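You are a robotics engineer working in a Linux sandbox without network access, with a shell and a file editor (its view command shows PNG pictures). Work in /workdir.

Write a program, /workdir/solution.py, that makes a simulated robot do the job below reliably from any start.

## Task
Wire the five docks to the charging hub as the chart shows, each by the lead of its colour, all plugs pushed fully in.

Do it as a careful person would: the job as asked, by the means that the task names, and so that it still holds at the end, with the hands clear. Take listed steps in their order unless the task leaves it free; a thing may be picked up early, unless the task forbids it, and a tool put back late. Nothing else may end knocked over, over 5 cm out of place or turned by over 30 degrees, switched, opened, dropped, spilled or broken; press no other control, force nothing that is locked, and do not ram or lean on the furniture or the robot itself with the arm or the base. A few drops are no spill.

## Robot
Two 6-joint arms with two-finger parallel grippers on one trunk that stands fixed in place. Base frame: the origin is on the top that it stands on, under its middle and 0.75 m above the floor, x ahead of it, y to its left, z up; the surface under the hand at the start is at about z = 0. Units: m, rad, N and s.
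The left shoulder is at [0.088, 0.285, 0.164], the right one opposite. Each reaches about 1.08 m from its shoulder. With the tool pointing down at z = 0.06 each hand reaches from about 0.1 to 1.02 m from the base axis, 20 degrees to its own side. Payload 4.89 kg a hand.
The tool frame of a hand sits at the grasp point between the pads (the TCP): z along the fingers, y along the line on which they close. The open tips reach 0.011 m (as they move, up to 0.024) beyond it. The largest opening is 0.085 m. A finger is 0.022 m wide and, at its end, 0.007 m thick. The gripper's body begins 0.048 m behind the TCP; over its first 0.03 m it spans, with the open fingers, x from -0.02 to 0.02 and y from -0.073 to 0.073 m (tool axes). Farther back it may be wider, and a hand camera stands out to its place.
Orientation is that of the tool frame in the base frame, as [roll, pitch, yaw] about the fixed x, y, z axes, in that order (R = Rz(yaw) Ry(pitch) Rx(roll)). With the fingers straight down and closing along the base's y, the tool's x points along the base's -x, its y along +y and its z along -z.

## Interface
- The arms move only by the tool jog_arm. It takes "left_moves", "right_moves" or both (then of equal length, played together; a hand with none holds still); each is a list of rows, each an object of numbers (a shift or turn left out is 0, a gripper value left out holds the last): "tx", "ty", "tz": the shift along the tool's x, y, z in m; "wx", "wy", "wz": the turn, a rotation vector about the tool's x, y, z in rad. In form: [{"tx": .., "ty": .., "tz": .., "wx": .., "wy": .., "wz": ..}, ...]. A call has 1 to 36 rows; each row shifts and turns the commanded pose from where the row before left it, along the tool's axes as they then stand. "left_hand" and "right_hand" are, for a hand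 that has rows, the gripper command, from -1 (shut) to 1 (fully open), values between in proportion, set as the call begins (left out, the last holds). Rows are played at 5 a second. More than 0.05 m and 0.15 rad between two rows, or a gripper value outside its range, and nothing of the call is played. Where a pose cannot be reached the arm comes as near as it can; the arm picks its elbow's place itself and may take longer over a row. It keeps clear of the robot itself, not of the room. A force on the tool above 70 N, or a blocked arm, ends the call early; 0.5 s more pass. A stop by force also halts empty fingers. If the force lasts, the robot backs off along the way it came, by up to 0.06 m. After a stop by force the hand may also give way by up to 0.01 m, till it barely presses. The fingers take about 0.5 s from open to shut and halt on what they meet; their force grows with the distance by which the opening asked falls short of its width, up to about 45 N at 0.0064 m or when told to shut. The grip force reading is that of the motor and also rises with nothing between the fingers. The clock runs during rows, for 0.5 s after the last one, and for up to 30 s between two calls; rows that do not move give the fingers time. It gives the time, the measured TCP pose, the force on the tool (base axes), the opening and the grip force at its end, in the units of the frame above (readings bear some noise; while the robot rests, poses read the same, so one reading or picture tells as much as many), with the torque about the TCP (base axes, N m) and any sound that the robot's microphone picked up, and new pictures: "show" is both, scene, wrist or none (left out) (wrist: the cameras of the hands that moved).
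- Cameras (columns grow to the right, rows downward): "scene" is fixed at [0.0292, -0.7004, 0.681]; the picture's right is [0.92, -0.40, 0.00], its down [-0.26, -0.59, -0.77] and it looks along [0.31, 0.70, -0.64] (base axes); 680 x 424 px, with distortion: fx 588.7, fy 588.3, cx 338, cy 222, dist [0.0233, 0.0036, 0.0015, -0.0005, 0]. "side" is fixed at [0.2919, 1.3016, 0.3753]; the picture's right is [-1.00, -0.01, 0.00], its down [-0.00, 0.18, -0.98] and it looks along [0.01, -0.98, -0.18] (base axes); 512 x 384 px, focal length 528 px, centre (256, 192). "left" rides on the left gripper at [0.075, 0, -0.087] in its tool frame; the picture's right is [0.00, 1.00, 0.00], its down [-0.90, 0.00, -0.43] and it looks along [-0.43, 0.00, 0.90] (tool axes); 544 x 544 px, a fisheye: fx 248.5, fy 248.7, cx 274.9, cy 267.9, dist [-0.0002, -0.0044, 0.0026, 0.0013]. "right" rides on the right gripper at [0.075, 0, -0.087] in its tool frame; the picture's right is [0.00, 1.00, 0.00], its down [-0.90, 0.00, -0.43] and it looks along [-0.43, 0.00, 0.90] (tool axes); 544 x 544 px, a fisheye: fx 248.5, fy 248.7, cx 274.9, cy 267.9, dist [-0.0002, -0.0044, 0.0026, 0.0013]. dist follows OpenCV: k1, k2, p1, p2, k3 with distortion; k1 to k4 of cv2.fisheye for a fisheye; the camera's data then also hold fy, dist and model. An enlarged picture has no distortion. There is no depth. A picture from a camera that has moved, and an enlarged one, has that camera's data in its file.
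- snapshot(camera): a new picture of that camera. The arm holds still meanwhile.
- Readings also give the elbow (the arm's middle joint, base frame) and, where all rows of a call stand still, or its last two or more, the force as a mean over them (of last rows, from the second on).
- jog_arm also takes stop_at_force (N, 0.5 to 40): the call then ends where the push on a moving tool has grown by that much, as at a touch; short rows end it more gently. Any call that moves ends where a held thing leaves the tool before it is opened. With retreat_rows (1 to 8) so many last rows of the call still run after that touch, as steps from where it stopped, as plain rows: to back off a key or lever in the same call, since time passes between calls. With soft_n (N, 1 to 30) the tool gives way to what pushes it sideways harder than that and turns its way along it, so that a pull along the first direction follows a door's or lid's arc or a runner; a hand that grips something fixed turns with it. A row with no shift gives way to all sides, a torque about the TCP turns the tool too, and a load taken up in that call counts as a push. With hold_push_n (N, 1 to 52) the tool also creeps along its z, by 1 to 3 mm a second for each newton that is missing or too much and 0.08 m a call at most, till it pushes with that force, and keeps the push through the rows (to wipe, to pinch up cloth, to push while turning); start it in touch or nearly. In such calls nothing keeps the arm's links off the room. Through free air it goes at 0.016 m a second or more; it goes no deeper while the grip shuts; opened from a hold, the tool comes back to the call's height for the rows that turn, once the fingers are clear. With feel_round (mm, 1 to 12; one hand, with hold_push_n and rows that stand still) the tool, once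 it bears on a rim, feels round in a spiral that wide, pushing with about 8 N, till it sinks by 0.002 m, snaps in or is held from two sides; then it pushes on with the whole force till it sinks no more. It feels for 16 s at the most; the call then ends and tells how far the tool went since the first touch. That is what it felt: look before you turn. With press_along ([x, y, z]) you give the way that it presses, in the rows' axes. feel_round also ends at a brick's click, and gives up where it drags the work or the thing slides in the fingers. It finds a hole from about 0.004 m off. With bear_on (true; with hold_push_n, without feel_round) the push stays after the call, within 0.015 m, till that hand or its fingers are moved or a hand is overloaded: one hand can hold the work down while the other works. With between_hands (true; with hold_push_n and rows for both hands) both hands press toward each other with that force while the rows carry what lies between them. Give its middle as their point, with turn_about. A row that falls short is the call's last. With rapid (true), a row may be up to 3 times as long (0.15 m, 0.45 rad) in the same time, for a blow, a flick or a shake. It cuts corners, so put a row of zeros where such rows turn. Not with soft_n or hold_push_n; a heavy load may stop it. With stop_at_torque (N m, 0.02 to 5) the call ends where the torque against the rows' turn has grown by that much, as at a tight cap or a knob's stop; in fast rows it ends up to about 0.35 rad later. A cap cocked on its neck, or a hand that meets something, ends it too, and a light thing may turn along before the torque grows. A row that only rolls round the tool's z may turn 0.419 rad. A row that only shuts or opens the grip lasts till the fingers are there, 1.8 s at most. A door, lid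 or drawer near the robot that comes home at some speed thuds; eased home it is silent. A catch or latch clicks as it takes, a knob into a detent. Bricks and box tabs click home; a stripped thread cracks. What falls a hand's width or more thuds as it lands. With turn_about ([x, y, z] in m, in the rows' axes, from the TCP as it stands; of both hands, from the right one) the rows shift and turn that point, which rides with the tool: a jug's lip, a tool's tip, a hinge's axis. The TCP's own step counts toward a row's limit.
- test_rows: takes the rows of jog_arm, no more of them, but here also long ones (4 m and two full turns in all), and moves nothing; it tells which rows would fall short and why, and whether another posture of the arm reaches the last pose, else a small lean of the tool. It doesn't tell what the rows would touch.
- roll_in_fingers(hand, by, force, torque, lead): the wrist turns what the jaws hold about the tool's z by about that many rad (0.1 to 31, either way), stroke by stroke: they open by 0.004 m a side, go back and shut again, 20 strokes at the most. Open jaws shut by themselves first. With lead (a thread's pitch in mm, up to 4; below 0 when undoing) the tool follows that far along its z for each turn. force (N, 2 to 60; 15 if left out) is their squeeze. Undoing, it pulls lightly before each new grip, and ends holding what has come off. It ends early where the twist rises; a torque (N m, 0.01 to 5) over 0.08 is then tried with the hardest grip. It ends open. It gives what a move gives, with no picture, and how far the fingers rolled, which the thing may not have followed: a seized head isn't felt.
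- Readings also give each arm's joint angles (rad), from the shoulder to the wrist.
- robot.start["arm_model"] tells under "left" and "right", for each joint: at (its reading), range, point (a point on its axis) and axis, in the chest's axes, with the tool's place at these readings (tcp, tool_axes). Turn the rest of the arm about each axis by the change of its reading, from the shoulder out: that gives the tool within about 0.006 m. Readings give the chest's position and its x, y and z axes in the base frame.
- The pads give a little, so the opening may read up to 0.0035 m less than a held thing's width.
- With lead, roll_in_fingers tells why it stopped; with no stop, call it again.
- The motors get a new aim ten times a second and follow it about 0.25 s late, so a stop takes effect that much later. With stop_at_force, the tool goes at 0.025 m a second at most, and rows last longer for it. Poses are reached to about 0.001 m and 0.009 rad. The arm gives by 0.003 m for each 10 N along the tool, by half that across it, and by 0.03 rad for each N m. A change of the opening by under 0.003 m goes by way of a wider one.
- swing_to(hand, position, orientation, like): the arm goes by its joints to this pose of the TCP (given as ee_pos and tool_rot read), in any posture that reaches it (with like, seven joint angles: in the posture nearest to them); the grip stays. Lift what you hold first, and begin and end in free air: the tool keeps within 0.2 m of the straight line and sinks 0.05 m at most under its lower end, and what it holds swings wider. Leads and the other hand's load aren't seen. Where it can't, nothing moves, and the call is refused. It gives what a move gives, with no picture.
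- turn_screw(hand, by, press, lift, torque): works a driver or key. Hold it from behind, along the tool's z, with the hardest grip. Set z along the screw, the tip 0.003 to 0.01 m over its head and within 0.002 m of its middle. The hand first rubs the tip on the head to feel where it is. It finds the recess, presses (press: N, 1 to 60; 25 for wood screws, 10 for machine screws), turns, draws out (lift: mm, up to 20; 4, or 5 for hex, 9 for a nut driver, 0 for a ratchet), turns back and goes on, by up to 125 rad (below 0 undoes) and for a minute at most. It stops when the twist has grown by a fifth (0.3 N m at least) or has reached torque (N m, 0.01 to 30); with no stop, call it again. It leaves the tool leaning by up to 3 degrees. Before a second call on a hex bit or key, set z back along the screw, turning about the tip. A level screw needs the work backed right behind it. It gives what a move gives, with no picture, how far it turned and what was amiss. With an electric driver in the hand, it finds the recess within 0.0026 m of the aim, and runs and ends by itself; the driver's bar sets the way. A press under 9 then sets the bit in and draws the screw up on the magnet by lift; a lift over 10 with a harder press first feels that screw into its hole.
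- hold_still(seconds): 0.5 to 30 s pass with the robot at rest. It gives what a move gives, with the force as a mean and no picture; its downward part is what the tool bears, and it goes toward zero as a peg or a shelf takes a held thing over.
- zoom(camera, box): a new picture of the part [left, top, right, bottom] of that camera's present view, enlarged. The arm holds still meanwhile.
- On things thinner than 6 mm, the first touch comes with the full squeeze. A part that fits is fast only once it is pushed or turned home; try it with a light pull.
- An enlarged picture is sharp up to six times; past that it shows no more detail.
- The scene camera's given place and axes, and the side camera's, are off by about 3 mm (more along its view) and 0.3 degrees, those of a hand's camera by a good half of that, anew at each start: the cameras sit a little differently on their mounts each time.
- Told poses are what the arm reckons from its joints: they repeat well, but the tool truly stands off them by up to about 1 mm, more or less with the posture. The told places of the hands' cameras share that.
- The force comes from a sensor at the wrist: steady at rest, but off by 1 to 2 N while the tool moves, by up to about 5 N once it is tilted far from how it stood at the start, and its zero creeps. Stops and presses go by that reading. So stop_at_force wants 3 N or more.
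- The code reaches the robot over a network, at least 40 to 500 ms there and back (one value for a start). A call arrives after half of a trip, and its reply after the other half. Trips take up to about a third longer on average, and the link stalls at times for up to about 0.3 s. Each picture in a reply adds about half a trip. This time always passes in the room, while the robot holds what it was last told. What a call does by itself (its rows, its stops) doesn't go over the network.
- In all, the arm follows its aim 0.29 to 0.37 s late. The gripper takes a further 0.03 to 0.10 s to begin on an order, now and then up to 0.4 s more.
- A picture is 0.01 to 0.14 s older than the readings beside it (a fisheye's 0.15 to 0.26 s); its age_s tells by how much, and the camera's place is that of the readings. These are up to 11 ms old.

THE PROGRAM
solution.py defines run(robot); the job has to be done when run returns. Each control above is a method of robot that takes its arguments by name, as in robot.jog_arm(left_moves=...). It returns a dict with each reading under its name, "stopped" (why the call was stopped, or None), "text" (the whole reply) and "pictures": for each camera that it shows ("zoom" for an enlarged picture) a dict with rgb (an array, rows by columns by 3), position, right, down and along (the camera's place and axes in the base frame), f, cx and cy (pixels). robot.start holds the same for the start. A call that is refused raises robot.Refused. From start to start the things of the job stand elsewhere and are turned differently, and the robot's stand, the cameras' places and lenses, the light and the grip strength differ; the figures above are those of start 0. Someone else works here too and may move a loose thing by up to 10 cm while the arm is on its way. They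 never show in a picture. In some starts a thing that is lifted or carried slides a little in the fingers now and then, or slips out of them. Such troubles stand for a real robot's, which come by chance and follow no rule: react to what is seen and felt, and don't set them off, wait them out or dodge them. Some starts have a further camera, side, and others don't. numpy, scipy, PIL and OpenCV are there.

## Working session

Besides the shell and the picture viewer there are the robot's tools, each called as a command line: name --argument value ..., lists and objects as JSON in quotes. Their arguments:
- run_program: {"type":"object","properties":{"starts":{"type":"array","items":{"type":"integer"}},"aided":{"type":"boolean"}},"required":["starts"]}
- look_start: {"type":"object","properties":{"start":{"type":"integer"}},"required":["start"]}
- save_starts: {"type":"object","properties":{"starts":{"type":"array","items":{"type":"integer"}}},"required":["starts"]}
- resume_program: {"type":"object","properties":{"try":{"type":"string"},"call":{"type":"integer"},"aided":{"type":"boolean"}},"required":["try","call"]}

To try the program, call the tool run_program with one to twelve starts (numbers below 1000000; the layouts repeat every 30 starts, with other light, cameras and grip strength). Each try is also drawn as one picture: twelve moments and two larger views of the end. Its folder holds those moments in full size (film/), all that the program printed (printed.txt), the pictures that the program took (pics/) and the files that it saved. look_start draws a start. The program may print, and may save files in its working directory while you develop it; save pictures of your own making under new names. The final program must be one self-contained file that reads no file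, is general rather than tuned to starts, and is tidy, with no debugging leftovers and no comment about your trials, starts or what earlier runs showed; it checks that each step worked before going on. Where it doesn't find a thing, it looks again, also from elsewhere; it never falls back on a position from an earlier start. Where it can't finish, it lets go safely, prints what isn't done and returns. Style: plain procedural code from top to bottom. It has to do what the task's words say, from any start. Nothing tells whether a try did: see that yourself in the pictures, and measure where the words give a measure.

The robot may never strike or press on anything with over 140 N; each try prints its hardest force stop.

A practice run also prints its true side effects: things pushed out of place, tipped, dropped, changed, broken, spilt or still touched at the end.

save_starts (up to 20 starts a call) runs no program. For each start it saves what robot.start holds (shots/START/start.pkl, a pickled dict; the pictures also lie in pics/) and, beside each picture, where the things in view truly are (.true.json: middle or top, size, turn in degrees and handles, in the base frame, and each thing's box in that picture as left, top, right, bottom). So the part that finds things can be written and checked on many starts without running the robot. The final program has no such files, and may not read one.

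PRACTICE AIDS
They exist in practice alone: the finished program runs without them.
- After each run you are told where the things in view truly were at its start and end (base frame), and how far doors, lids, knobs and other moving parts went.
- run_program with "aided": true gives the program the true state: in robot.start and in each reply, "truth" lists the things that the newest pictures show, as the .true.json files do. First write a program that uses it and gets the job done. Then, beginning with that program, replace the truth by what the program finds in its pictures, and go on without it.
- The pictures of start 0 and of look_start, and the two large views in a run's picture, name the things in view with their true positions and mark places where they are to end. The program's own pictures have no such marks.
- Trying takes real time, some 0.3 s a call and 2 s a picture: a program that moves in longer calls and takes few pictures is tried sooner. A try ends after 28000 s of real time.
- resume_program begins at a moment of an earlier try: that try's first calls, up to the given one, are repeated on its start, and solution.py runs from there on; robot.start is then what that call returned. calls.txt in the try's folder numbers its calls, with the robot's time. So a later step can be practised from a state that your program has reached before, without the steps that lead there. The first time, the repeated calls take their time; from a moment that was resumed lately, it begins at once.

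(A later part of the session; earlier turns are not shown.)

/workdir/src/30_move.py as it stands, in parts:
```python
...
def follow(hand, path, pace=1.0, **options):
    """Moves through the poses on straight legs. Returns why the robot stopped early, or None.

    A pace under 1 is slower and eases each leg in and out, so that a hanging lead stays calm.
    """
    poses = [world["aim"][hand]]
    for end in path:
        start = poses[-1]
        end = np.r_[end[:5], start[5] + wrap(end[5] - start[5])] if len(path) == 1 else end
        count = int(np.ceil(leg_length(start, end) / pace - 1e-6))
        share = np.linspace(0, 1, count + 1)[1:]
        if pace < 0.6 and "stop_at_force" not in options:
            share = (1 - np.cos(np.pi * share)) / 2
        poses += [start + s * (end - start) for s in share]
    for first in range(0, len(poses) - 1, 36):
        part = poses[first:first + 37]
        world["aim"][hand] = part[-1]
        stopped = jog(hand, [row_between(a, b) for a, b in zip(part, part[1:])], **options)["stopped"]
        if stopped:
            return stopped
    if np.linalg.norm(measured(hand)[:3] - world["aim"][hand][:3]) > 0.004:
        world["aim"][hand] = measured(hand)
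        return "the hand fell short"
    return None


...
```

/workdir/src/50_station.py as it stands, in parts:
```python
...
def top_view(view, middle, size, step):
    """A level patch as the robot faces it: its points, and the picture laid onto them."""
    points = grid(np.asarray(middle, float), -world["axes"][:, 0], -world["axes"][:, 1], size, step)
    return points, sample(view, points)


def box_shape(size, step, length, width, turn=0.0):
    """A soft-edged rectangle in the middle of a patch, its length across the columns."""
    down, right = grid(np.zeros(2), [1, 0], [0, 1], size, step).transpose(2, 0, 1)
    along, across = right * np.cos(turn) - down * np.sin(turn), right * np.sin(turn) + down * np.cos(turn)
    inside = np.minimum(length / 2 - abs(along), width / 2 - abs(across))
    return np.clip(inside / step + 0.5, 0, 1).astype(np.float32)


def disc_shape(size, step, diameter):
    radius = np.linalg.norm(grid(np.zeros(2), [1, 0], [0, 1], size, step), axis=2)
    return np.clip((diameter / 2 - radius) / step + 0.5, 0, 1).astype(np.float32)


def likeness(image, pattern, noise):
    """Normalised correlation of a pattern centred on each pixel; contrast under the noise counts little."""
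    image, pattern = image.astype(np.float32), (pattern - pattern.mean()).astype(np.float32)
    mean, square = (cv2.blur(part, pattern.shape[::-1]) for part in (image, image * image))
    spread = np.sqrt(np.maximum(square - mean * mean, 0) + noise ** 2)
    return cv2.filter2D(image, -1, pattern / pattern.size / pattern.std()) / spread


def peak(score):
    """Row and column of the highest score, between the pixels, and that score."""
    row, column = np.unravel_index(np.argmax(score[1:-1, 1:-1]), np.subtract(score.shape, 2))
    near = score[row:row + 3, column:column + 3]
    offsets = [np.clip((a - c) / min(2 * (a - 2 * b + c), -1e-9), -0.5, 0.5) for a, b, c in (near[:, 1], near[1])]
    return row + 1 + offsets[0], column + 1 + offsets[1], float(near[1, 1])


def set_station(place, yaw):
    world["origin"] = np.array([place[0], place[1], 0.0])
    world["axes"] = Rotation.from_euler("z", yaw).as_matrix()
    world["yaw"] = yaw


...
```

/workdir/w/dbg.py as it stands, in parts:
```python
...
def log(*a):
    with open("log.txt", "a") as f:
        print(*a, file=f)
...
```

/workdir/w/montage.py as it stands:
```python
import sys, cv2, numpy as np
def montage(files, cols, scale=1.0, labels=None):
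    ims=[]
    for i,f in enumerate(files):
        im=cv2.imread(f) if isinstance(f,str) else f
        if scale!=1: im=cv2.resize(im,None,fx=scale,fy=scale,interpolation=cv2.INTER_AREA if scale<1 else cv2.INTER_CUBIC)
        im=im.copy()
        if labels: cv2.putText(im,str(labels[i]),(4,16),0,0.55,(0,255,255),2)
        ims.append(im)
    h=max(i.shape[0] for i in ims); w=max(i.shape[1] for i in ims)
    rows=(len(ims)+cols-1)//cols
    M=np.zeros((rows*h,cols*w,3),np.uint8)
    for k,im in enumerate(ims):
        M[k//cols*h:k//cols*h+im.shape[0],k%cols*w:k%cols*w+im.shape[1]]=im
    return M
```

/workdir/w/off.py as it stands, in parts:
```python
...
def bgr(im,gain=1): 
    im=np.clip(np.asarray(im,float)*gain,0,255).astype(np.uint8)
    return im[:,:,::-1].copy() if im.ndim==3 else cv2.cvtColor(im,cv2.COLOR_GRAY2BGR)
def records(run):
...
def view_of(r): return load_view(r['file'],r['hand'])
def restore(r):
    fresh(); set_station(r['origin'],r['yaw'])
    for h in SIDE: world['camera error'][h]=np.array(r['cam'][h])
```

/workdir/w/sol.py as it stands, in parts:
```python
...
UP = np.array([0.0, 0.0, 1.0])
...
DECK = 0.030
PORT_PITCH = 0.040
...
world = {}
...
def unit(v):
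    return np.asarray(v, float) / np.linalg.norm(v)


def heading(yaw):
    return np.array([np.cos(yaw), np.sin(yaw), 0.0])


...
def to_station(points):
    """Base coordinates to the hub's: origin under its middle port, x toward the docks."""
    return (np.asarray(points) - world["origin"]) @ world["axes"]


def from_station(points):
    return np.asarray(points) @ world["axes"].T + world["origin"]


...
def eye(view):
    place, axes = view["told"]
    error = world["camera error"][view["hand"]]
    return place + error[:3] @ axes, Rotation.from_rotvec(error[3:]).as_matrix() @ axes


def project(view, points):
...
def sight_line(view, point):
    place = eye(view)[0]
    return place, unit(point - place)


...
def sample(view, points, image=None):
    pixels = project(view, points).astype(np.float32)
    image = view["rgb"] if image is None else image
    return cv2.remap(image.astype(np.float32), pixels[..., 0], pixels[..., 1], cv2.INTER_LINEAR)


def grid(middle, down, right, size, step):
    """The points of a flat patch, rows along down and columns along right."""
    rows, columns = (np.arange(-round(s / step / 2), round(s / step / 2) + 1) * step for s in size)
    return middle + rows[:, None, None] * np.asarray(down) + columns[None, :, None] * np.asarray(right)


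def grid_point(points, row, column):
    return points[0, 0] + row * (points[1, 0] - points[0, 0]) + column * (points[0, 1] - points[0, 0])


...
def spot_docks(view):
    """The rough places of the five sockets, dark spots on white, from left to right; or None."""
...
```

View /workdir/w/m.png

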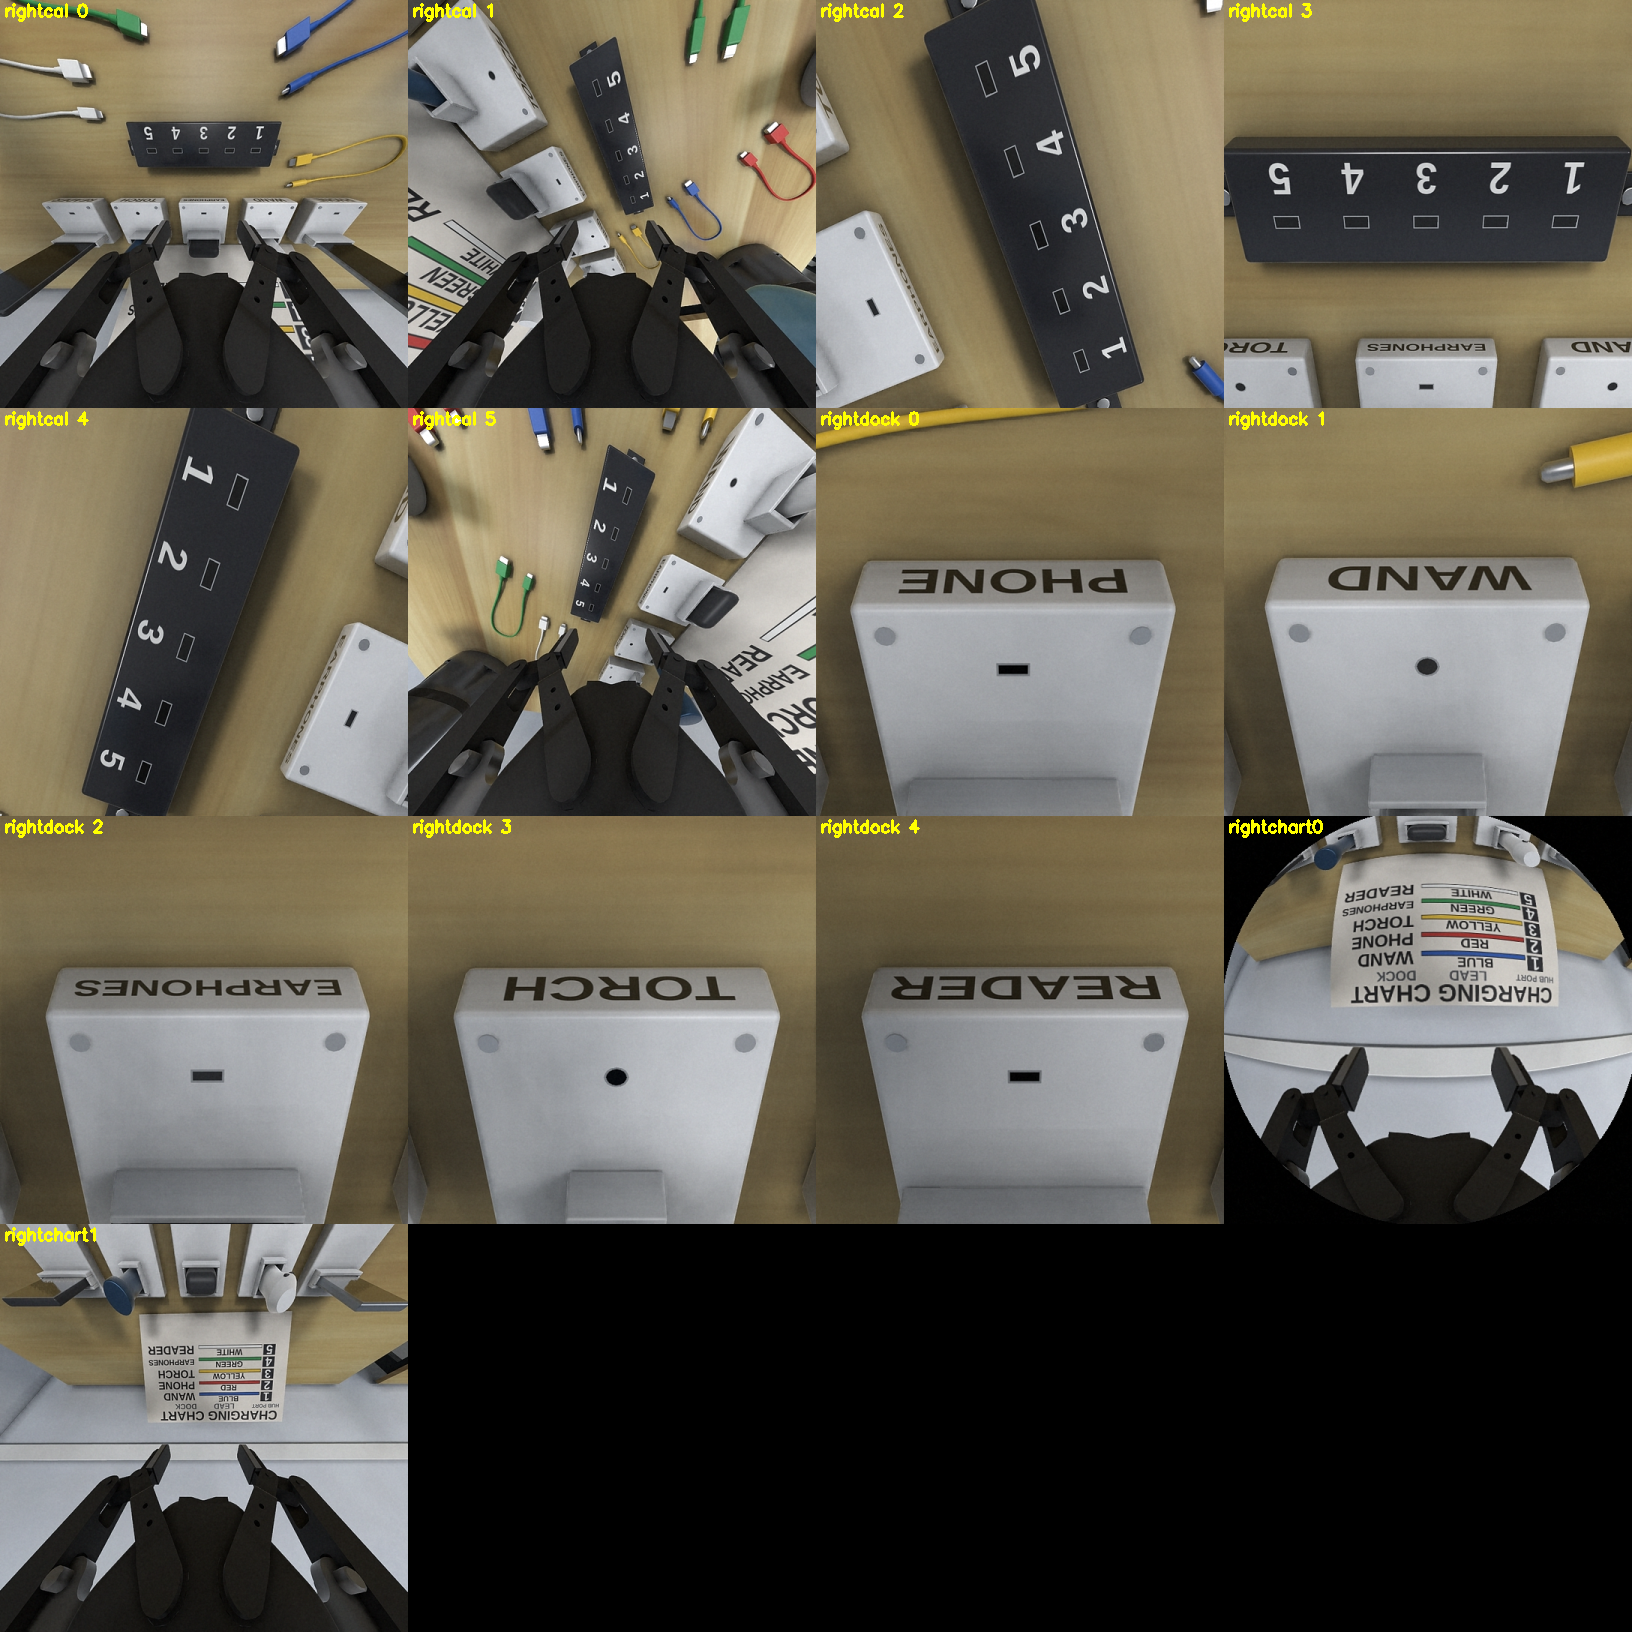

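```bash
cd /workdir; cat >> src/50_station.py <<'E'
def port_places(station):
    """The five ports from left to right, for a hub at [x, y, yaw]."""
    return np.r_[station[:2], DECK] + np.outer(np.arange(2, -3, -1) * PORT_PITCH, heading(station[2] + np.pi / 2))


def spot_ports(view):
    """Where the view shows the light rims of the hub's ports: their numbers from the left, and pixels."""
    step, size = 0.00025, (0.012, 0.02)
    points, image = top_view(view, from_station([0, 0, DECK]), (0.05, 0.22), step)
    grey = np.log(image.mean(axis=2) + 10)
    rim = box_shape(size, step, 0.0149, 0.007) - box_shape(size, step, 0.0134, 0.0058)
    score = likeness(cv2.GaussianBlur(grey, (0, 0), 0.8), cv2.GaussianBlur(rim, (0, 0), 1.2), 0.03)
    pitch, reach = round(PORT_PITCH / step), round(0.015 / step)
    found = []
    for port in range(5):
        first = score.shape[1] // 2 + (port - 2) * pitch - reach
        row, column, fit = peak(score[:, first:first + 2 * reach])
        if fit > 0.5:
            found.append((port, project(view, grid_point(points, row, first + column)), fit))
    return found


def fit_hub(sightings):
    """Finds the hub's place together with how each hand's camera sits on its mount."""
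    spread = np.tile([0.0017] * 3 + [0.003] * 3, 2)

    def misses(guess):
        world["camera error"] = {"left": guess[3:9], "right": guess[9:15]}
        ports, lines = port_places(guess), []
        for view, port, pixel in sightings:
            near = project(view, ports[port] + np.array([[0, 0, 0], [0.001, 0, 0], [0, 0.001, 0]]))
            lines.append(np.linalg.solve((near[1:] - near[0]).T, pixel - near[0]))
        return np.r_[np.ravel(lines) / 0.7, guess[3:] / spread]

    first = np.r_[world["origin"][:2], world["yaw"], np.zeros(12)]
    best = least_squares(misses, first, loss="soft_l1", x_scale=0.001).x
    set_station(best[:2], best[2])
    return np.median(abs(misses(best)[:-12])) * 0.0007


E
cd w; cat > t2.py <<'E'
from off import *
import time
for s in (31,34,39,45,46,55):
    rs=records(f'009_start{s}'); restore(rs[1]); S=[]
    for r in rs:
        if r['tag'].startswith('cal'):
            v=view_of(r); f=spot_ports(v)
            print(r['hand'],r['tag'],round(v['f']),[(p,round(q,2)) for p,_,q in f])
            S+=[(v,p,px) for p,px,_ in f]
    t=time.time(); e=fit_hub(S)
    print(s,'res',round(e*1e3,2),world['origin'],np.degrees(world['yaw']).round(2),{h:(x*1e3).round(1) for h,x in world['camera error'].items()},round(time.time()-t,2))
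E
python3 t2.py
```

```text
right cal 0 127 [(0, 0.76), (1, 0.76), (2, 0.7), (3, 0.75), (4, 0.76)]
right cal 1 127 [(0, 0.67), (1, 0.68), (2, 0.71), (3, 0.72), (4, 0.84)]
right cal 2 658 [(0, 0.91), (1, 0.88), (2, 0.87), (3, 0.86), (4, 0.93)]
right cal 3 710 [(0, 0.93), (1, 0.94), (2, 0.93), (3, 0.93), (4, 0.93)]
right cal 4 657 [(0, 0.93), (1, 0.93), (2, 0.91), (3, 0.85), (4, 0.86)]
right cal 5 127 [(0, 0.82), (1, 0.78), (2, 0.72), (3, 0.64), (4, 0.62)]
left cal 0 127 [(0, 0.66), (1, 0.64), (2, 0.65), (3, 0.68), (4, 0.65)]
left cal 1 127 [(0, 0.58), (1, 0.6), (2, 0.64), (3, 0.72), (4, 0.74)]
left cal 2 661 [(0, 0.82), (1, 0.82), (2, 0.84), (3, 0.91), (4, 0.91)]
left cal 3 706 [(0, 0.91), (1, 0.92), (2, 0.91), (3, 0.92), (4, 0.91)]
left cal 4 657 [(0, 0.9), (1, 0.9), (2, 0.84), (3, 0.82), (4, 0.88)]
left cal 5 127 [(0, 0.75), (1, 0.7), (2, 0.64), (3, 0.59), (4, 0.6)]
31 res 0.19 [ 0.3736 -0.0995  0.    ] 0.06 {'left': array([ 1.2,  1.7, -0.7,  2.3,  6.3,  1.5]), 'right': array([-0.6, -0. ,  1.6,  1.9,  0.3, -0.1])} 0.25
right cal 0 127 [(0, 0.8), (1, 0.79), (2, 0.79), (3, 0.76), (4, 0.77)]
right cal 1 127 [(0, 0.71), (1, 0.75), (2, 0.74), (3, 0.83), (4, 0.84)]
right cal 2 657 [(0, 0.87), (1, 0.85), (2, 0.82), (3, 0.86), (4, 0.87)]
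right cal 3 710 [(0, 0.88), (1, 0.89), (2, 0.89), (3, 0.89), (4, 0.88)]
right cal 4 654 [(0, 0.87), (1, 0.87), (2, 0.87), (3, 0.8), (4, 0.81)]
right cal 5 127 [(0, 0.85), (1, 0.81), (2, 0.79), (3, 0.69), (4, 0.65)]
left cal 0 127 [(0, 0.74), (1, 0.73), (2, 0.72), (3, 0.75), (4, 0.76)]
left cal 1 127 [(0, 0.63), (1, 0.67), (2, 0.74), (3, 0.79), (4, 0.81)]
left cal 2 657 [(0, 0.83), (1, 0.82), (2, 0.88), (3, 0.89), (4, 0.89)]
left cal 3 706 [(0, 0.9), (1, 0.91), (2, 0.9), (3, 0.9), (4, 0.91)]
left cal 4 664 [(0, 0.87), (1, 0.89), (2, 0.85), (3, 0.84), (4, 0.88)]
left cal 5 127 [(0, 0.8), (1, 0.78), (2, 0.7), (3, 0.67), (4, 0.67)]
34 res 0.28 [ 0.3236 -0.0005  0.    ] -0.08 {'left': array([ 1.2, -0.1, -1.8, -0.6, -0.8,  0.7]), 'right': array([ 0.1, -1.2,  2.4, -4.3,  1.3, -0.9])} 0.31
right cal 0 127 [(0, 0.76), (1, 0.76), (2, 0.74), (3, 0.72), (4, 0.72)]
right cal 1 127 [(0, 0.66), (1, 0.66), (2, 0.69), (3, 0.78), (4, 0.81)]
right cal 2 660 [(0, 0.9), (1, 0.88), (2, 0.86), (3, 0.91), (4, 0.92)]
right cal 3 705 [(0, 0.92), (1, 0.93), (2, 0.92), (3, 0.93), (4, 0.93)]
right cal 4 667 [(0, 0.91), (1, 0.92), (2, 0.91), (3, 0.85), (4, 0.83)]
right cal 5 127 [(0, 0.81), (1, 0.77), (2, 0.73), (3, 0.62), (4, 0.55)]
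left cal 0 127 [(0, 0.75), (1, 0.75), (2, 0.76), (3, 0.76), (4, 0.77)]
left cal 1 127 [(0, 0.62), (1, 0.65), (2, 0.74), (3, 0.78), (4, 0.82)]
left cal 2 656 [(0, 0.83), (1, 0.85), (2, 0.91), (3, 0.91), (4, 0.9)]
left cal 3 708 [(0, 0.93), (1, 0.93), (2, 0.93), (3, 0.93), (4, 0.92)]
left cal 4 660 [(0, 0.91), (1, 0.9), (2, 0.86), (3, 0.88), (4, 0.9)]
left cal 5 127 [(0, 0.81), (1, 0.78), (2, 0.69), (3, 0.67), (4, 0.66)]
39 res 0.39 [0.3241 0.0001 0.    ] -0.0 {'left': array([ 1.4,  1.4, -0.1, -0.3, -1. ,  1.2]), 'right': array([ 0.5, -0.2, -0.5, -0.2,  0.6, -1. ])} 0.3
right cal 0 127 [(0, 0.8), (1, 0.81), (2, 0.81), (3, 0.82), (4, 0.82)]
right cal 1 127 [(0, 0.73), (1, 0.72), (2, 0.73), (3, 0.84), (4, 0.87)]
right cal 2 657 [(0, 0.91), (1, 0.9), (2, 0.86), (3, 0.91), (4, 0.92)]
right cal 3 710 [(0, 0.92), (1, 0.92), (2, 0.91), (3, 0.93), (4, 0.93)]
right cal 4 661 [(0, 0.92), (1, 0.91), (2, 0.93), (3, 0.84), (4, 0.85)]
right cal 5 127 [(0, 0.87), (1, 0.82), (2, 0.81), (3, 0.69), (4, 0.68)]
45 res 0.18 [0.2736 0.001  0.    ] -0.22 {'left': array([ 0., -0.,  0.,  0., -0., -0.]), 'right': array([ 0.1,  0.3,  2.3, -2.4,  1.3,  0.6])} 0.12
right cal 0 127 [(0, 0.76), (1, 0.75), (2, 0.67), (3, 0.72), (4, 0.75)]
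right cal 1 127 [(0, 0.67), (1, 0.63), (2, 0.69), (3, 0.74), (4, 0.79)]
right cal 2 658 [(0, 0.88), (1, 0.82), (2, 0.83), (3, 0.85), (4, 0.89)]
right cal 3 710 [(0, 0.9), (1, 0.9), (2, 0.9), (3, 0.9), (4, 0.88)]
right cal 4 664 [(0, 0.87), (1, 0.86), (2, 0.82), (3, 0.81), (4, 0.81)]
right cal 5 127 [(0, 0.79), (1, 0.76), (2, 0.68), (3, 0.64), (4, 0.61)]
left cal 0 127 [(0, 0.77), (1, 0.71), (2, 0.67), (3, 0.74), (4, 0.72)]
left cal 1 127 [(0, 0.66), (1, 0.69), (2, 0.72), (3, 0.81), (4, 0.83)]
left cal 2 657 [(0, 0.8), (1, 0.79), (2, 0.78), (3, 0.86), (4, 0.85)]
left cal 3 712 [(0, 0.86), (1, 0.86), (2, 0.87), (3, 0.87), (4, 0.85)]
left cal 4 657 [(0, 0.84), (1, 0.79), (2, 0.77), (3, 0.79), (4, 0.86)]
left cal 5 127 [(0, 0.83), (1, 0.76), (2, 0.73), (3, 0.69), (4, 0.72)]
46 res 0.26 [0.3742 0.05   0.    ] 0.05 {'left': array([-0. , -0.6,  1.1, -0. , -0.7, -0.9]), 'right': array([ 1.2, -0.2,  0.1, -0.5, -3.3, -0.9])} 0.43
right cal 0 127 [(0, 0.73), (1, 0.73), (2, 0.64), (3, 0.71), (4, 0.73)]
right cal 1 127 [(0, 0.68), (1, 0.66), (2, 0.69), (3, 0.75), (4, 0.79)]
right cal 2 660 [(0, 0.85), (1, 0.81), (2, 0.8), (3, 0.82), (4, 0.84)]
right cal 3 713 [(0, 0.87), (1, 0.87), (2, 0.87), (3, 0.87), (4, 0.87)]
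right cal 4 664 [(0, 0.84), (1, 0.84), (2, 0.8), (3, 0.81), (4, 0.81)]
right cal 5 127 [(0, 0.81), (1, 0.76), (2, 0.7), (3, 0.66), (4, 0.65)]
left cal 0 127 [(0, 0.63), (1, 0.6), (2, 0.58), (3, 0.65), (4, 0.63)]
left cal 1 127 [(0, 0.56), (1, 0.59), (2, 0.6), (3, 0.69), (4, 0.72)]
left cal 2 663 [(0, 0.78), (1, 0.79), (2, 0.79), (3, 0.84), (4, 0.85)]
left cal 3 713 [(0, 0.86), (1, 0.86), (2, 0.85), (3, 0.86), (4, 0.87)]
left cal 4 658 [(0, 0.85), (1, 0.8), (2, 0.78), (3, 0.78), (4, 0.82)]
left cal 5 127 [(0, 0.72), (1, 0.64), (2, 0.6), (3, 0.59), (4, 0.59)]
55 res 0.31 [0.3736 0.0495 0.    ] -0.0 {'left': array([-1.2,  0.6, -0.6,  0.7, -0.8,  0.7]), 'right': array([-0.6, -0. , -2. ,  1.4, -1. , -1.9])} 0.39
```

```bash
cd /workdir/w; cat > t3.py <<'E'
from off import *
ims=[];ims2=[]
for s in (31,34,39,46,55):
    rs=records(f'009_start{s}'); restore(rs[1]); S=[]
    docks=spot_docks(view_of(rs[0]))
    for r in rs:
        if r['tag'].startswith('cal'):
            v=view_of(r); S+=[(v,p,px) for p,px,_ in spot_ports(v)]
    fit_hub(S)
    for r in rs:
        if r['tag'].startswith('dock'):
            v=view_of(r); d=docks[int(r['tag'][-1])]
            pts,im=top_view(v,d,(0.03,0.03),0.0001)
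            g=im.mean(2); m=g<0.42*np.median(g)
            ys,xs=np.nonzero(m); c=grid_point(pts,ys.mean(),xs.mean())
            print(s,r['tag'],to_station(c)[:2]*1e3,np.ptp(ys)/10,np.ptp(xs)/10)
            if s==34: ims.append(bgr(im))
            face=grid(c+[-0.0225,0,-0.015],-UP,[0,-1,0],(0.036,0.11),0.0004)
            ims2.append(bgr(sample(v,face)))
        if r['tag']=='chart0':
            v=view_of(r); lean=np.radians(45)
            pts=grid(from_station([0.34,0,0.1]),[-np.cos(lean),0,-np.sin(lean)],[0,-1,0],(0.4,0.72),0.0015)
            cv2.imwrite(f'c{s}.png',bgr(sample(v,pts)))
a=montage(ims,5); b=montage(ims2,5); c=montage([f'c{s}.png' for s in (31,34,39,46,55)],3)
W=max(x.shape[1] for x in (a,b,c))
cv2.imwrite('m.png',np.vstack([np.pad(x,((0,0),(0,W-x.shape[1]),(0,0))) for x in (a,b,c)]))
E
python3 t3.py
```

```text
31 dock 0 [112.9616 270.7945] 3.4 9.4
31 dock 1 [112.237  134.5424] 6.3 6.5
31 dock 2 [113.0903  -2.2003] 3.3 9.4
31 dock 3 [ 112.401  -135.7792] 6.5 6.6
31 dock 4 [ 112.3527 -271.8935] 3.5 9.5
34 dock 0 [112.0542 270.4194] 3.6 9.6
34 dock 1 [111.6974 135.0185] 6.5 6.7
34 dock 2 [111.6613   0.0127] 3.4 9.5
34 dock 3 [ 112.4793 -134.8268] 6.5 6.8
34 dock 4 [ 112.4195 -269.6244] 3.5 9.5
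39 dock 0 [112.8123 270.8726] 3.5 9.5
39 dock 1 [112.4703 135.623 ] 6.3 6.5
39 dock 2 [112.8392   0.8971] 3.3 9.4
39 dock 3 [ 113.4976 -135.2998] 6.6 6.5
39 dock 4 [ 113.1851 -270.049 ] 3.6 9.5
46 dock 0 [112.9592 270.6184] 3.4 9.6
46 dock 1 [112.6178 135.3365] 6.4 6.5
46 dock 2 [112.2878  -0.1743] 3.4 9.4
46 dock 3 [ 112.6136 -135.276 ] 6.5 6.6
46 dock 4 [ 112.229  -270.0508] 3.4 9.4
55 dock 0 [112.0323 270.0146] 3.6 9.6
55 dock 1 [111.2606 134.8292] 6.4 6.6
55 dock 2 [111.244   -0.1023] 3.4 9.4
55 dock 3 [ 111.5763 -135.8386] 6.5 6.7
55 dock 4 [ 111.6681 -270.0015] 3.5 9.5
```

View /workdir/w/m.png

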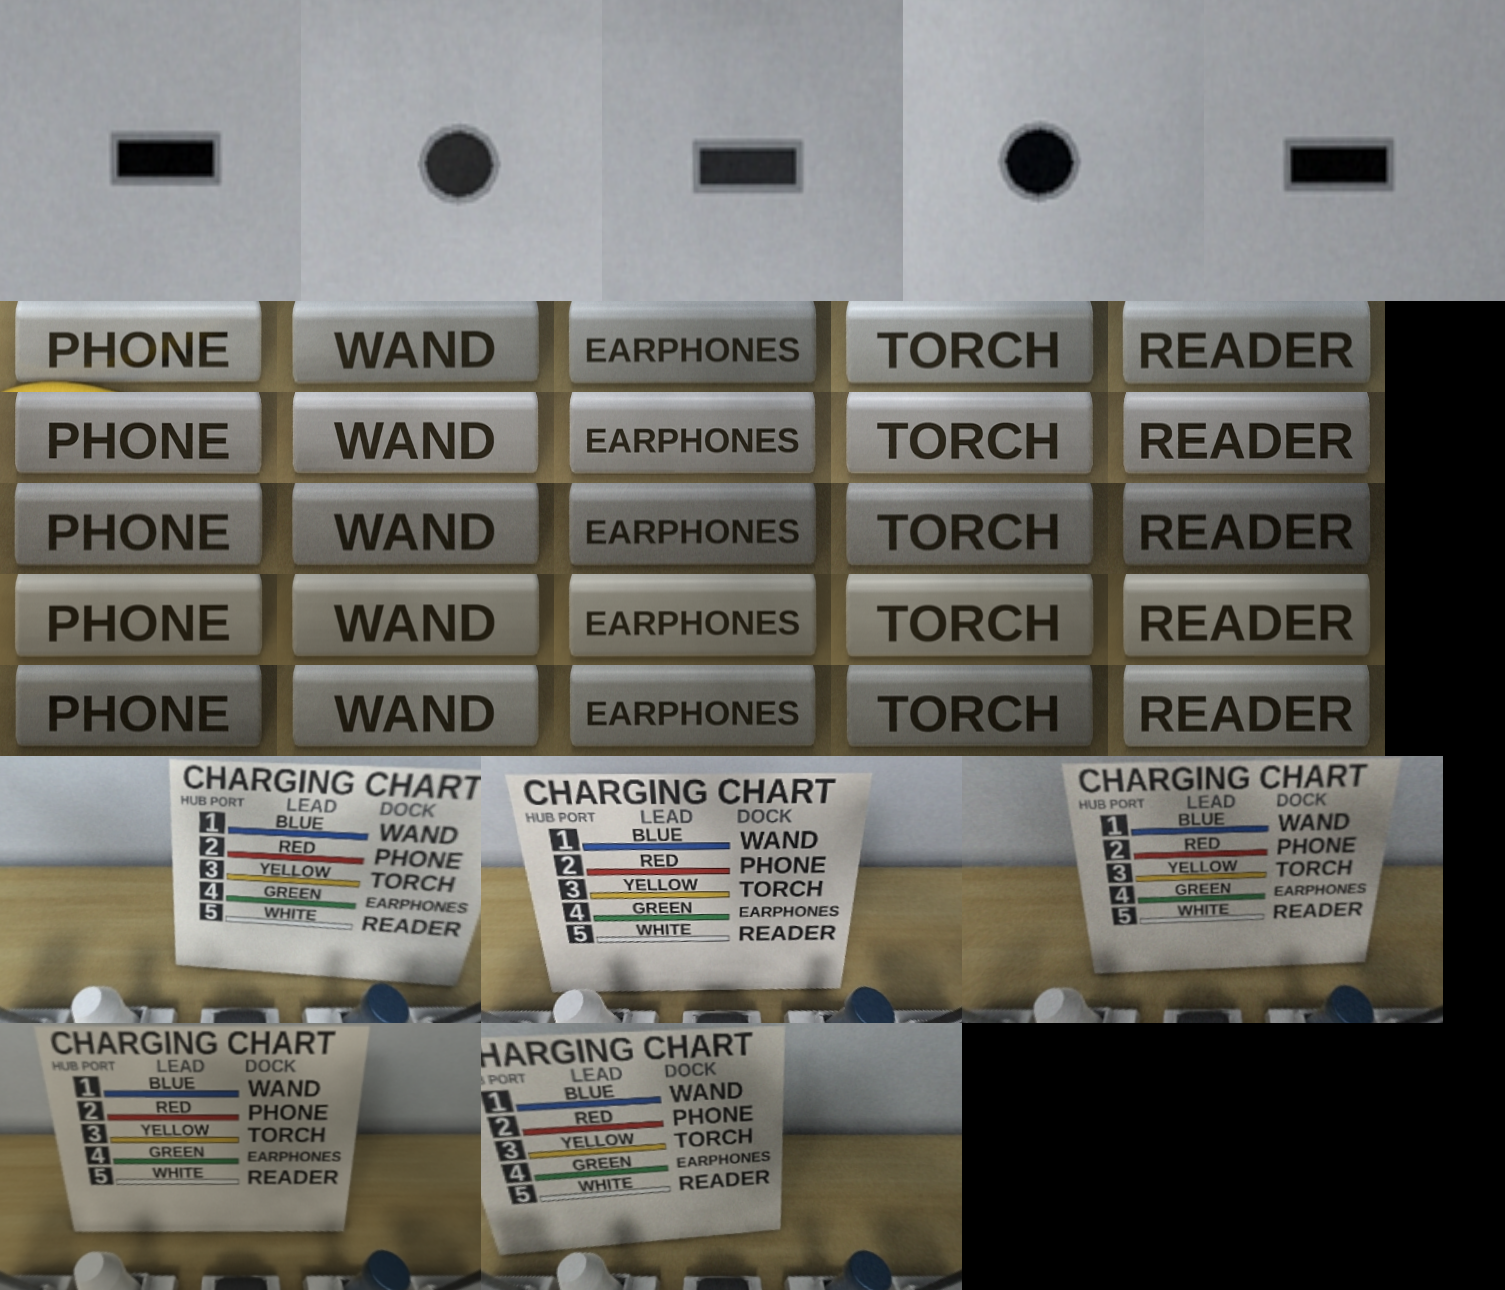

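```bash
cd /workdir/w; cat > t4.py <<'E'
from off import *
for s in (31,34,39,46,55):
    rs=records(f'009_start{s}'); restore(rs[1]); S=[]
    docks=spot_docks(view_of(rs[0]))
    for r in rs:
        if r['tag'].startswith('cal'):
            v=view_of(r); S+=[(v,p,px) for p,px,_ in spot_ports(v)]
    fit_hub(S)
    A=np.zeros((3,3));b=np.zeros(3)
    for r in rs:
        if r['tag'] in('dock 2','cal 0','cal 1','cal 2','cal 3','cal 4','cal 5'):
            v=view_of(r); d=docks[2]
            pts,im=top_view(v,d,(0.02,0.03),0.0001)
            g=im.mean(2); m=g<0.55*np.median(g)
            ys,xs=np.nonzero(m)
            if not 2000<len(ys)<5500: continue
            c=grid_point(pts,ys.mean(),xs.mean())
            p,w=sight_line(v,c); M=np.eye(3)-np.outer(w,w); A+=M;b+=M@p
    print(s,to_station(np.linalg.solve(A,b))*1e3)
E
python3 t4.py
```

```text
31 [111.152   -0.1321  31.907 ]
34 [111.9674   0.0275  29.9716]
39 [111.6228   0.0984  30.8336]
46 [112.2056  -0.0126  29.7613]
55 [111.713   -0.0479  30.3102]
```

```bash
cd /workdir; python3 - <<'E'
s=open('src/50_station.py').read()
s=s.replace("found.append((port, project(view, grid_point(points, row, first + column)), fit))","found.append((view, port, project(view, grid_point(points, row, first + column))))")
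s=s.replace('"""Where the view shows the light rims of the hub\'s ports: their numbers from the left, and pixels."""','"""The light rims of the hub\'s ports that the view shows, as (view, port from the left, pixel)."""')
s+='''def spot_socket(view, rough):
    """A dock's socket: its place and the kind of plug that it takes; or None."""
    step, size = 0.00025, (0.016, 0.016)
    points, image = top_view(view, rough, (0.04, 0.04), step)
    dark = -image.mean(axis=2)
    shapes = {"flat": box_shape(size, step, 0.01, 0.004), "round": disc_shape(size, step, 0.007)}
    fits = [(*peak(likeness(dark, shape, 5.0)), kind) for kind, shape in shapes.items()]
    row, column, score, kind = max(fits, key=lambda fit: fit[2])
    return {"place": grid_point(points, row, column), "kind": kind} if score > 0.8 else None


'''
open('src/50_station.py','w').write(s)
s=open('src/30_move.py').read()
s=s.replace('''        poses += [start + s * (end - start) for s in share]
''','''        poses += [start + s * (end - start) for s in share]
    poses += [poses[-1]] * 2
''')
open('src/30_move.py','w').write(s)
E
cat > src/55_chart.py <<'E'
# ---------------------------------------------------------------- the chart

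def lettering(patch, light=False):
    """The line of writing in the middle of a patch, stretched to a fixed size; or None."""
    grey = cv2.GaussianBlur(patch.mean(axis=2), (0, 0), 0.7)
    rows, columns = grey.shape
    if light:
        ink = grey - np.percentile(grey, 10)
        ink /= np.percentile(ink[rows // 4:-rows // 4, columns // 4:-columns // 4], 95) + 1e-6
    else:
        ink = 1 - grey / (cv2.morphologyEx(grey, cv2.MORPH_CLOSE, np.ones((rows // 4,) * 2)) + 1e-6)
        ink /= np.percentile(ink, 98) + 1e-6
    _, labels, boxes, middles = cv2.connectedComponentsWithStats((ink > 0.5).astype(np.uint8))
    letters = [n for n, ((x, y, wide, high, _), middle) in enumerate(zip(boxes, middles))
               if n and min(x, y, columns - x - wide, rows - y - high) > 0
               and high > 0.2 * rows and abs(middle[1] / rows - 0.5) < 0.25]
    if not letters:
        return None
    where = ndimage.find_objects(np.isin(labels, letters).astype(int))[0]
    line = cv2.GaussianBlur(cv2.resize(ink[where], (24 if light else 96, 24), interpolation=cv2.INTER_AREA), (0, 0), 1.0)
    return unit((line - line.mean()).ravel())


def port_number(view, port):
    return lettering(top_view(view, port - 0.022 * world["axes"][:, 0], (0.024, 0.026), 0.0003)[1], light=True)


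def dock_name(view, socket):
    middle = socket - 0.0225 * world["axes"][:, 0] - 0.016 * UP
    return lettering(sample(view, grid(middle, -UP, -world["axes"][:, 1], (0.028, 0.1), 0.0004)))


def pair_up(on_chart, on_things):
    """For each writing on the chart, which thing bears it; None unless that is plain."""
    if any(line is None for line in (*on_chart, *on_things)):
        return None
    alike = np.array(on_chart) @ np.array(on_things).T
    things = linear_sum_assignment(-alike)[1]
    matched = alike[:, things]
    own = np.diag(matched)
    loss_by_swap = own[:, None] + own[None] - matched - matched.T + 9 * np.eye(len(own))
    world["dbg"] = (own.round(2), loss_by_swap.min().round(2))
    return things if loss_by_swap.min() > 0.3 and np.median(own) > 0.5 else None


def bar_ends(tint):
    """The ends (column, row) of the longest thin level bar of a tint."""
    thin = cv2.blur(cv2.morphologyEx(tint, cv2.MORPH_TOPHAT, np.ones((15, 1))), (5, 1))
    long = cv2.blur(thin, (61, 5))
    row, column = np.unravel_index(np.argmax(long), long.shape)
    near = np.s_[max(row - 4, 0):row + 5, column]
    labels = ndimage.label(thin > 0.45 * thin[near].max())[0]
    pixels = np.argwhere(labels == labels[near][np.argmax(thin[near])])[:, ::-1].astype(float)
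    middle = pixels.mean(axis=0)
    way = np.linalg.svd(pixels - middle, full_matrices=False)[2][0]
    way *= np.sign(way[0])
    along = (pixels - middle) @ way
    return middle + np.outer([-1, 1], way) * np.sqrt(3) * along.std()


def spot_chart(view):
    """The chart's rows from the top: colour, and the patches with the port's number and the dock's name."""
    lean = np.radians(55)
    down = -np.cos(lean) * world["axes"][:, 0] - np.sin(lean) * UP
    points = grid(from_station([0.34, 0.0, 0.11]), down, -world["axes"][:, 1], (0.3, 0.9), 0.0015)
    red, green, blue = np.log(cv2.GaussianBlur(sample(view, points), (0, 0), 0.7) + 15).transpose(2, 0, 1)
    tints = {"blue": blue - np.maximum(red, green), "red": red - np.maximum(green, blue),
             "green": green - np.maximum(red, blue), "yellow": np.minimum(red, green) - blue}
    ends = {colour: bar_ends(tint) for colour, tint in tints.items()}
    colours = sorted(ends, key=lambda colour: ends[colour][:, 1].mean())
    gaps = np.diff([ends[colour][:, 1].mean() for colour in colours])
    rows = np.r_[0, np.cumsum(np.round(gaps / max(gaps.min(), 1)))]
    seen = np.vstack([ends[colour] for colour in colours])
    drawn = np.array([[end, row] for row in rows for end in (0, 1)], float)
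    to_picture = cv2.findHomography(drawn, seen)[0] if rows[-1] <= 4 and gaps.min() > 6 else None
    if to_picture is None or abs(cv2.perspectiveTransform(drawn[None], to_picture)[0] - seen).max() > 4:
        return None

    def patch(row, left, right, columns):
        on_chart = np.dstack(np.meshgrid(np.linspace(left, right, columns), row - 0.17 + np.linspace(-0.7, 0.7, 56)))
        pixels = cv2.perspectiveTransform(on_chart, to_picture)
        return grid_point(points, pixels[..., 1:], pixels[..., :1])

    free = [row for row in range(5) if row not in rows] + ([-1] if rows[-1] == 3 else [])
    white = min(free, key=lambda row: sample(view, patch(row, -0.17, -0.03, 20))[14:-14].mean())
    return [{"colour": colour, "number": patch(row, -0.24, 0.02, 64), "name": patch(row, 1.02, 1.9, 220)}
            for row, colour in sorted(zip([*rows, white], [*colours, "white"]))]


E
cd w; cat > t5.py <<'E'
from off import *
ims=[]
for s in (31,34,39,46,55):
    rs=records(f'009_start{s}'); restore(rs[1]); S=[]
    docks=spot_docks(view_of(rs[0]))
    for r in rs:
        if r['tag'].startswith('cal'): S+=spot_ports(view_of(r))
    fit_hub(S)
    ports=port_places(np.r_[world['origin'][:2],world['yaw']])
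    names=[]
    for r in rs:
        v=view_of(r)
        if r['tag']=='cal 3' and r['hand']=='right': nums=[port_number(v,p) for p in ports]
        if r['tag'].startswith('dock'):
            d=spot_socket(v,docks[int(r['tag'][-1])]); names.append(dock_name(v,d['place'])); print(d['kind'],end=' ')
        if r['tag']=='chart0':
            rows=spot_chart(v); print([x['colour'] for x in rows])
            cn=[lettering(sample(v,x['number']),True) for x in rows]; cw=[lettering(sample(v,x['name'])) for x in rows]
            ims.append(bgr(np.vstack([np.hstack([sample(v,x['number']),sample(v,x['name'])]) for x in rows])))
    print(s,pair_up(cn,nums),world.get('dbg'),pair_up(cw,names),world.get('dbg'))
    z=lambda l,w: np.zeros((24,w)) if l is None else l.reshape(24,w)*np.sqrt(24*w)*60+128
    ims.append(bgr(np.vstack([np.hstack([z(a,24),z(b,24),z(c,96),z(d,96)]) for a,b,c,d in zip(cn,nums,cw,names)])))
cv2.imwrite('m.png',montage(ims[::2]+ims[1::2],5))
E
python3 t5.py
```

```text
flat round flat round flat ['blue', 'red', 'yellow', 'green', 'white']
31 None None [1 0 3 2 4] (array([0.91, 0.96, 0.98, 0.85, 0.94]), np.float64(1.43))
flat round flat round flat ['blue', 'red', 'yellow', 'green', 'white']
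34 [0 1 2 3 4] (array([0.97, 0.98, 0.93, 0.98, 0.97]), np.float64(0.81)) [1 0 3 2 4] (array([0.95, 0.98, 0.96, 0.92, 0.98]), np.float64(1.58))
flat round flat round flat ['blue', 'red', 'yellow', 'green', 'white']
39 None None [1 0 3 2 4] (array([0.93, 0.92, 0.96, 0.84, 0.94]), np.float64(1.46))
flat round flat round flat ['blue', 'red', 'yellow', 'green', 'white']
46 None None [1 0 3 2 4] (array([0.94, 0.98, 0.98, 0.9 , 0.98]), np.float64(1.55))
flat round flat round flat ['blue', 'red', 'yellow', 'green', 'white']
55 None None [1 0 3 2 4] (array([0.96, 0.97, 0.96, 0.89, 0.97]), np.float64(1.53))
```

View /workdir/w/m.png

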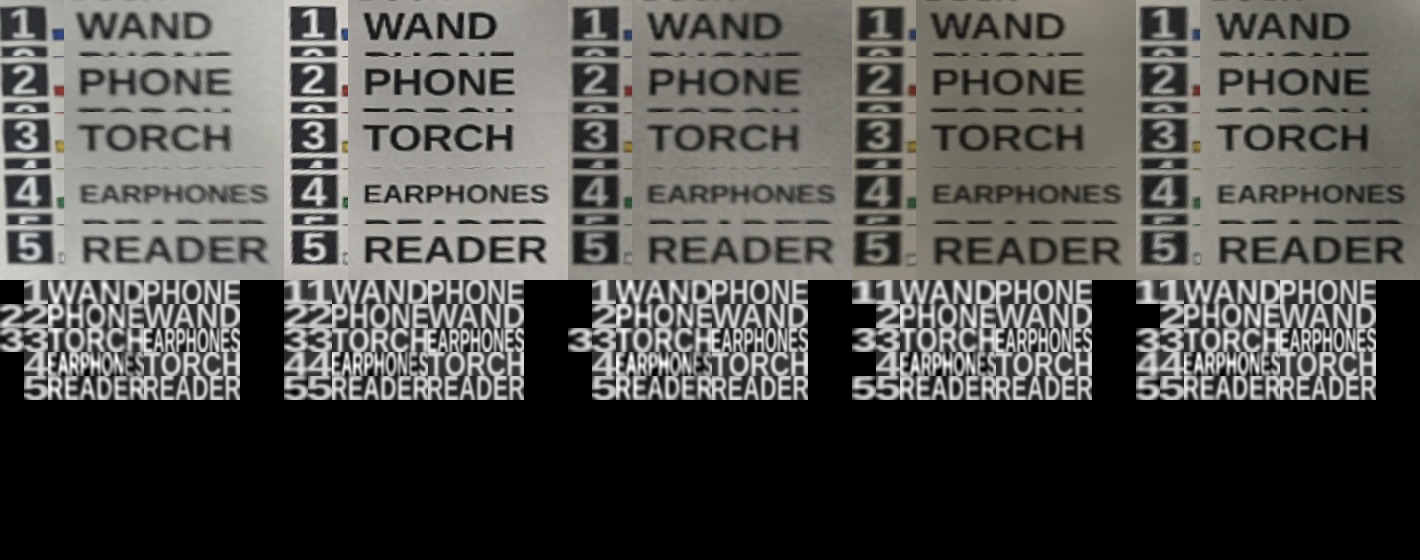

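```bash
cd /workdir; sed -i 's/row - 0.17 + np.linspace/row - 0.25 + np.linspace/' src/55_chart.py; cd w; cat > t6.py <<'E'
from off import *
ims=[];lab=[]
for s in (31,39,46,55):
    rs=records(f'009_start{s}'); restore(rs[1])
    for r in rs:
        if r['tag'].startswith('plug'):
            v=view_of(r); t=r['T'][r['tag'][5:]]; a=np.radians(t['yaw'])+np.pi/2
            pts=grid(np.array(t['centre']),-heading(a),heading(a-np.pi/2),(0.08,0.04),0.00025)
            ims.append(bgr(sample(v,pts))); lab.append(str(round(v['f'])))
cv2.imwrite('m.png',montage(ims,10,1,lab))
E
python3 t6.py
```

```text
(no output)
```

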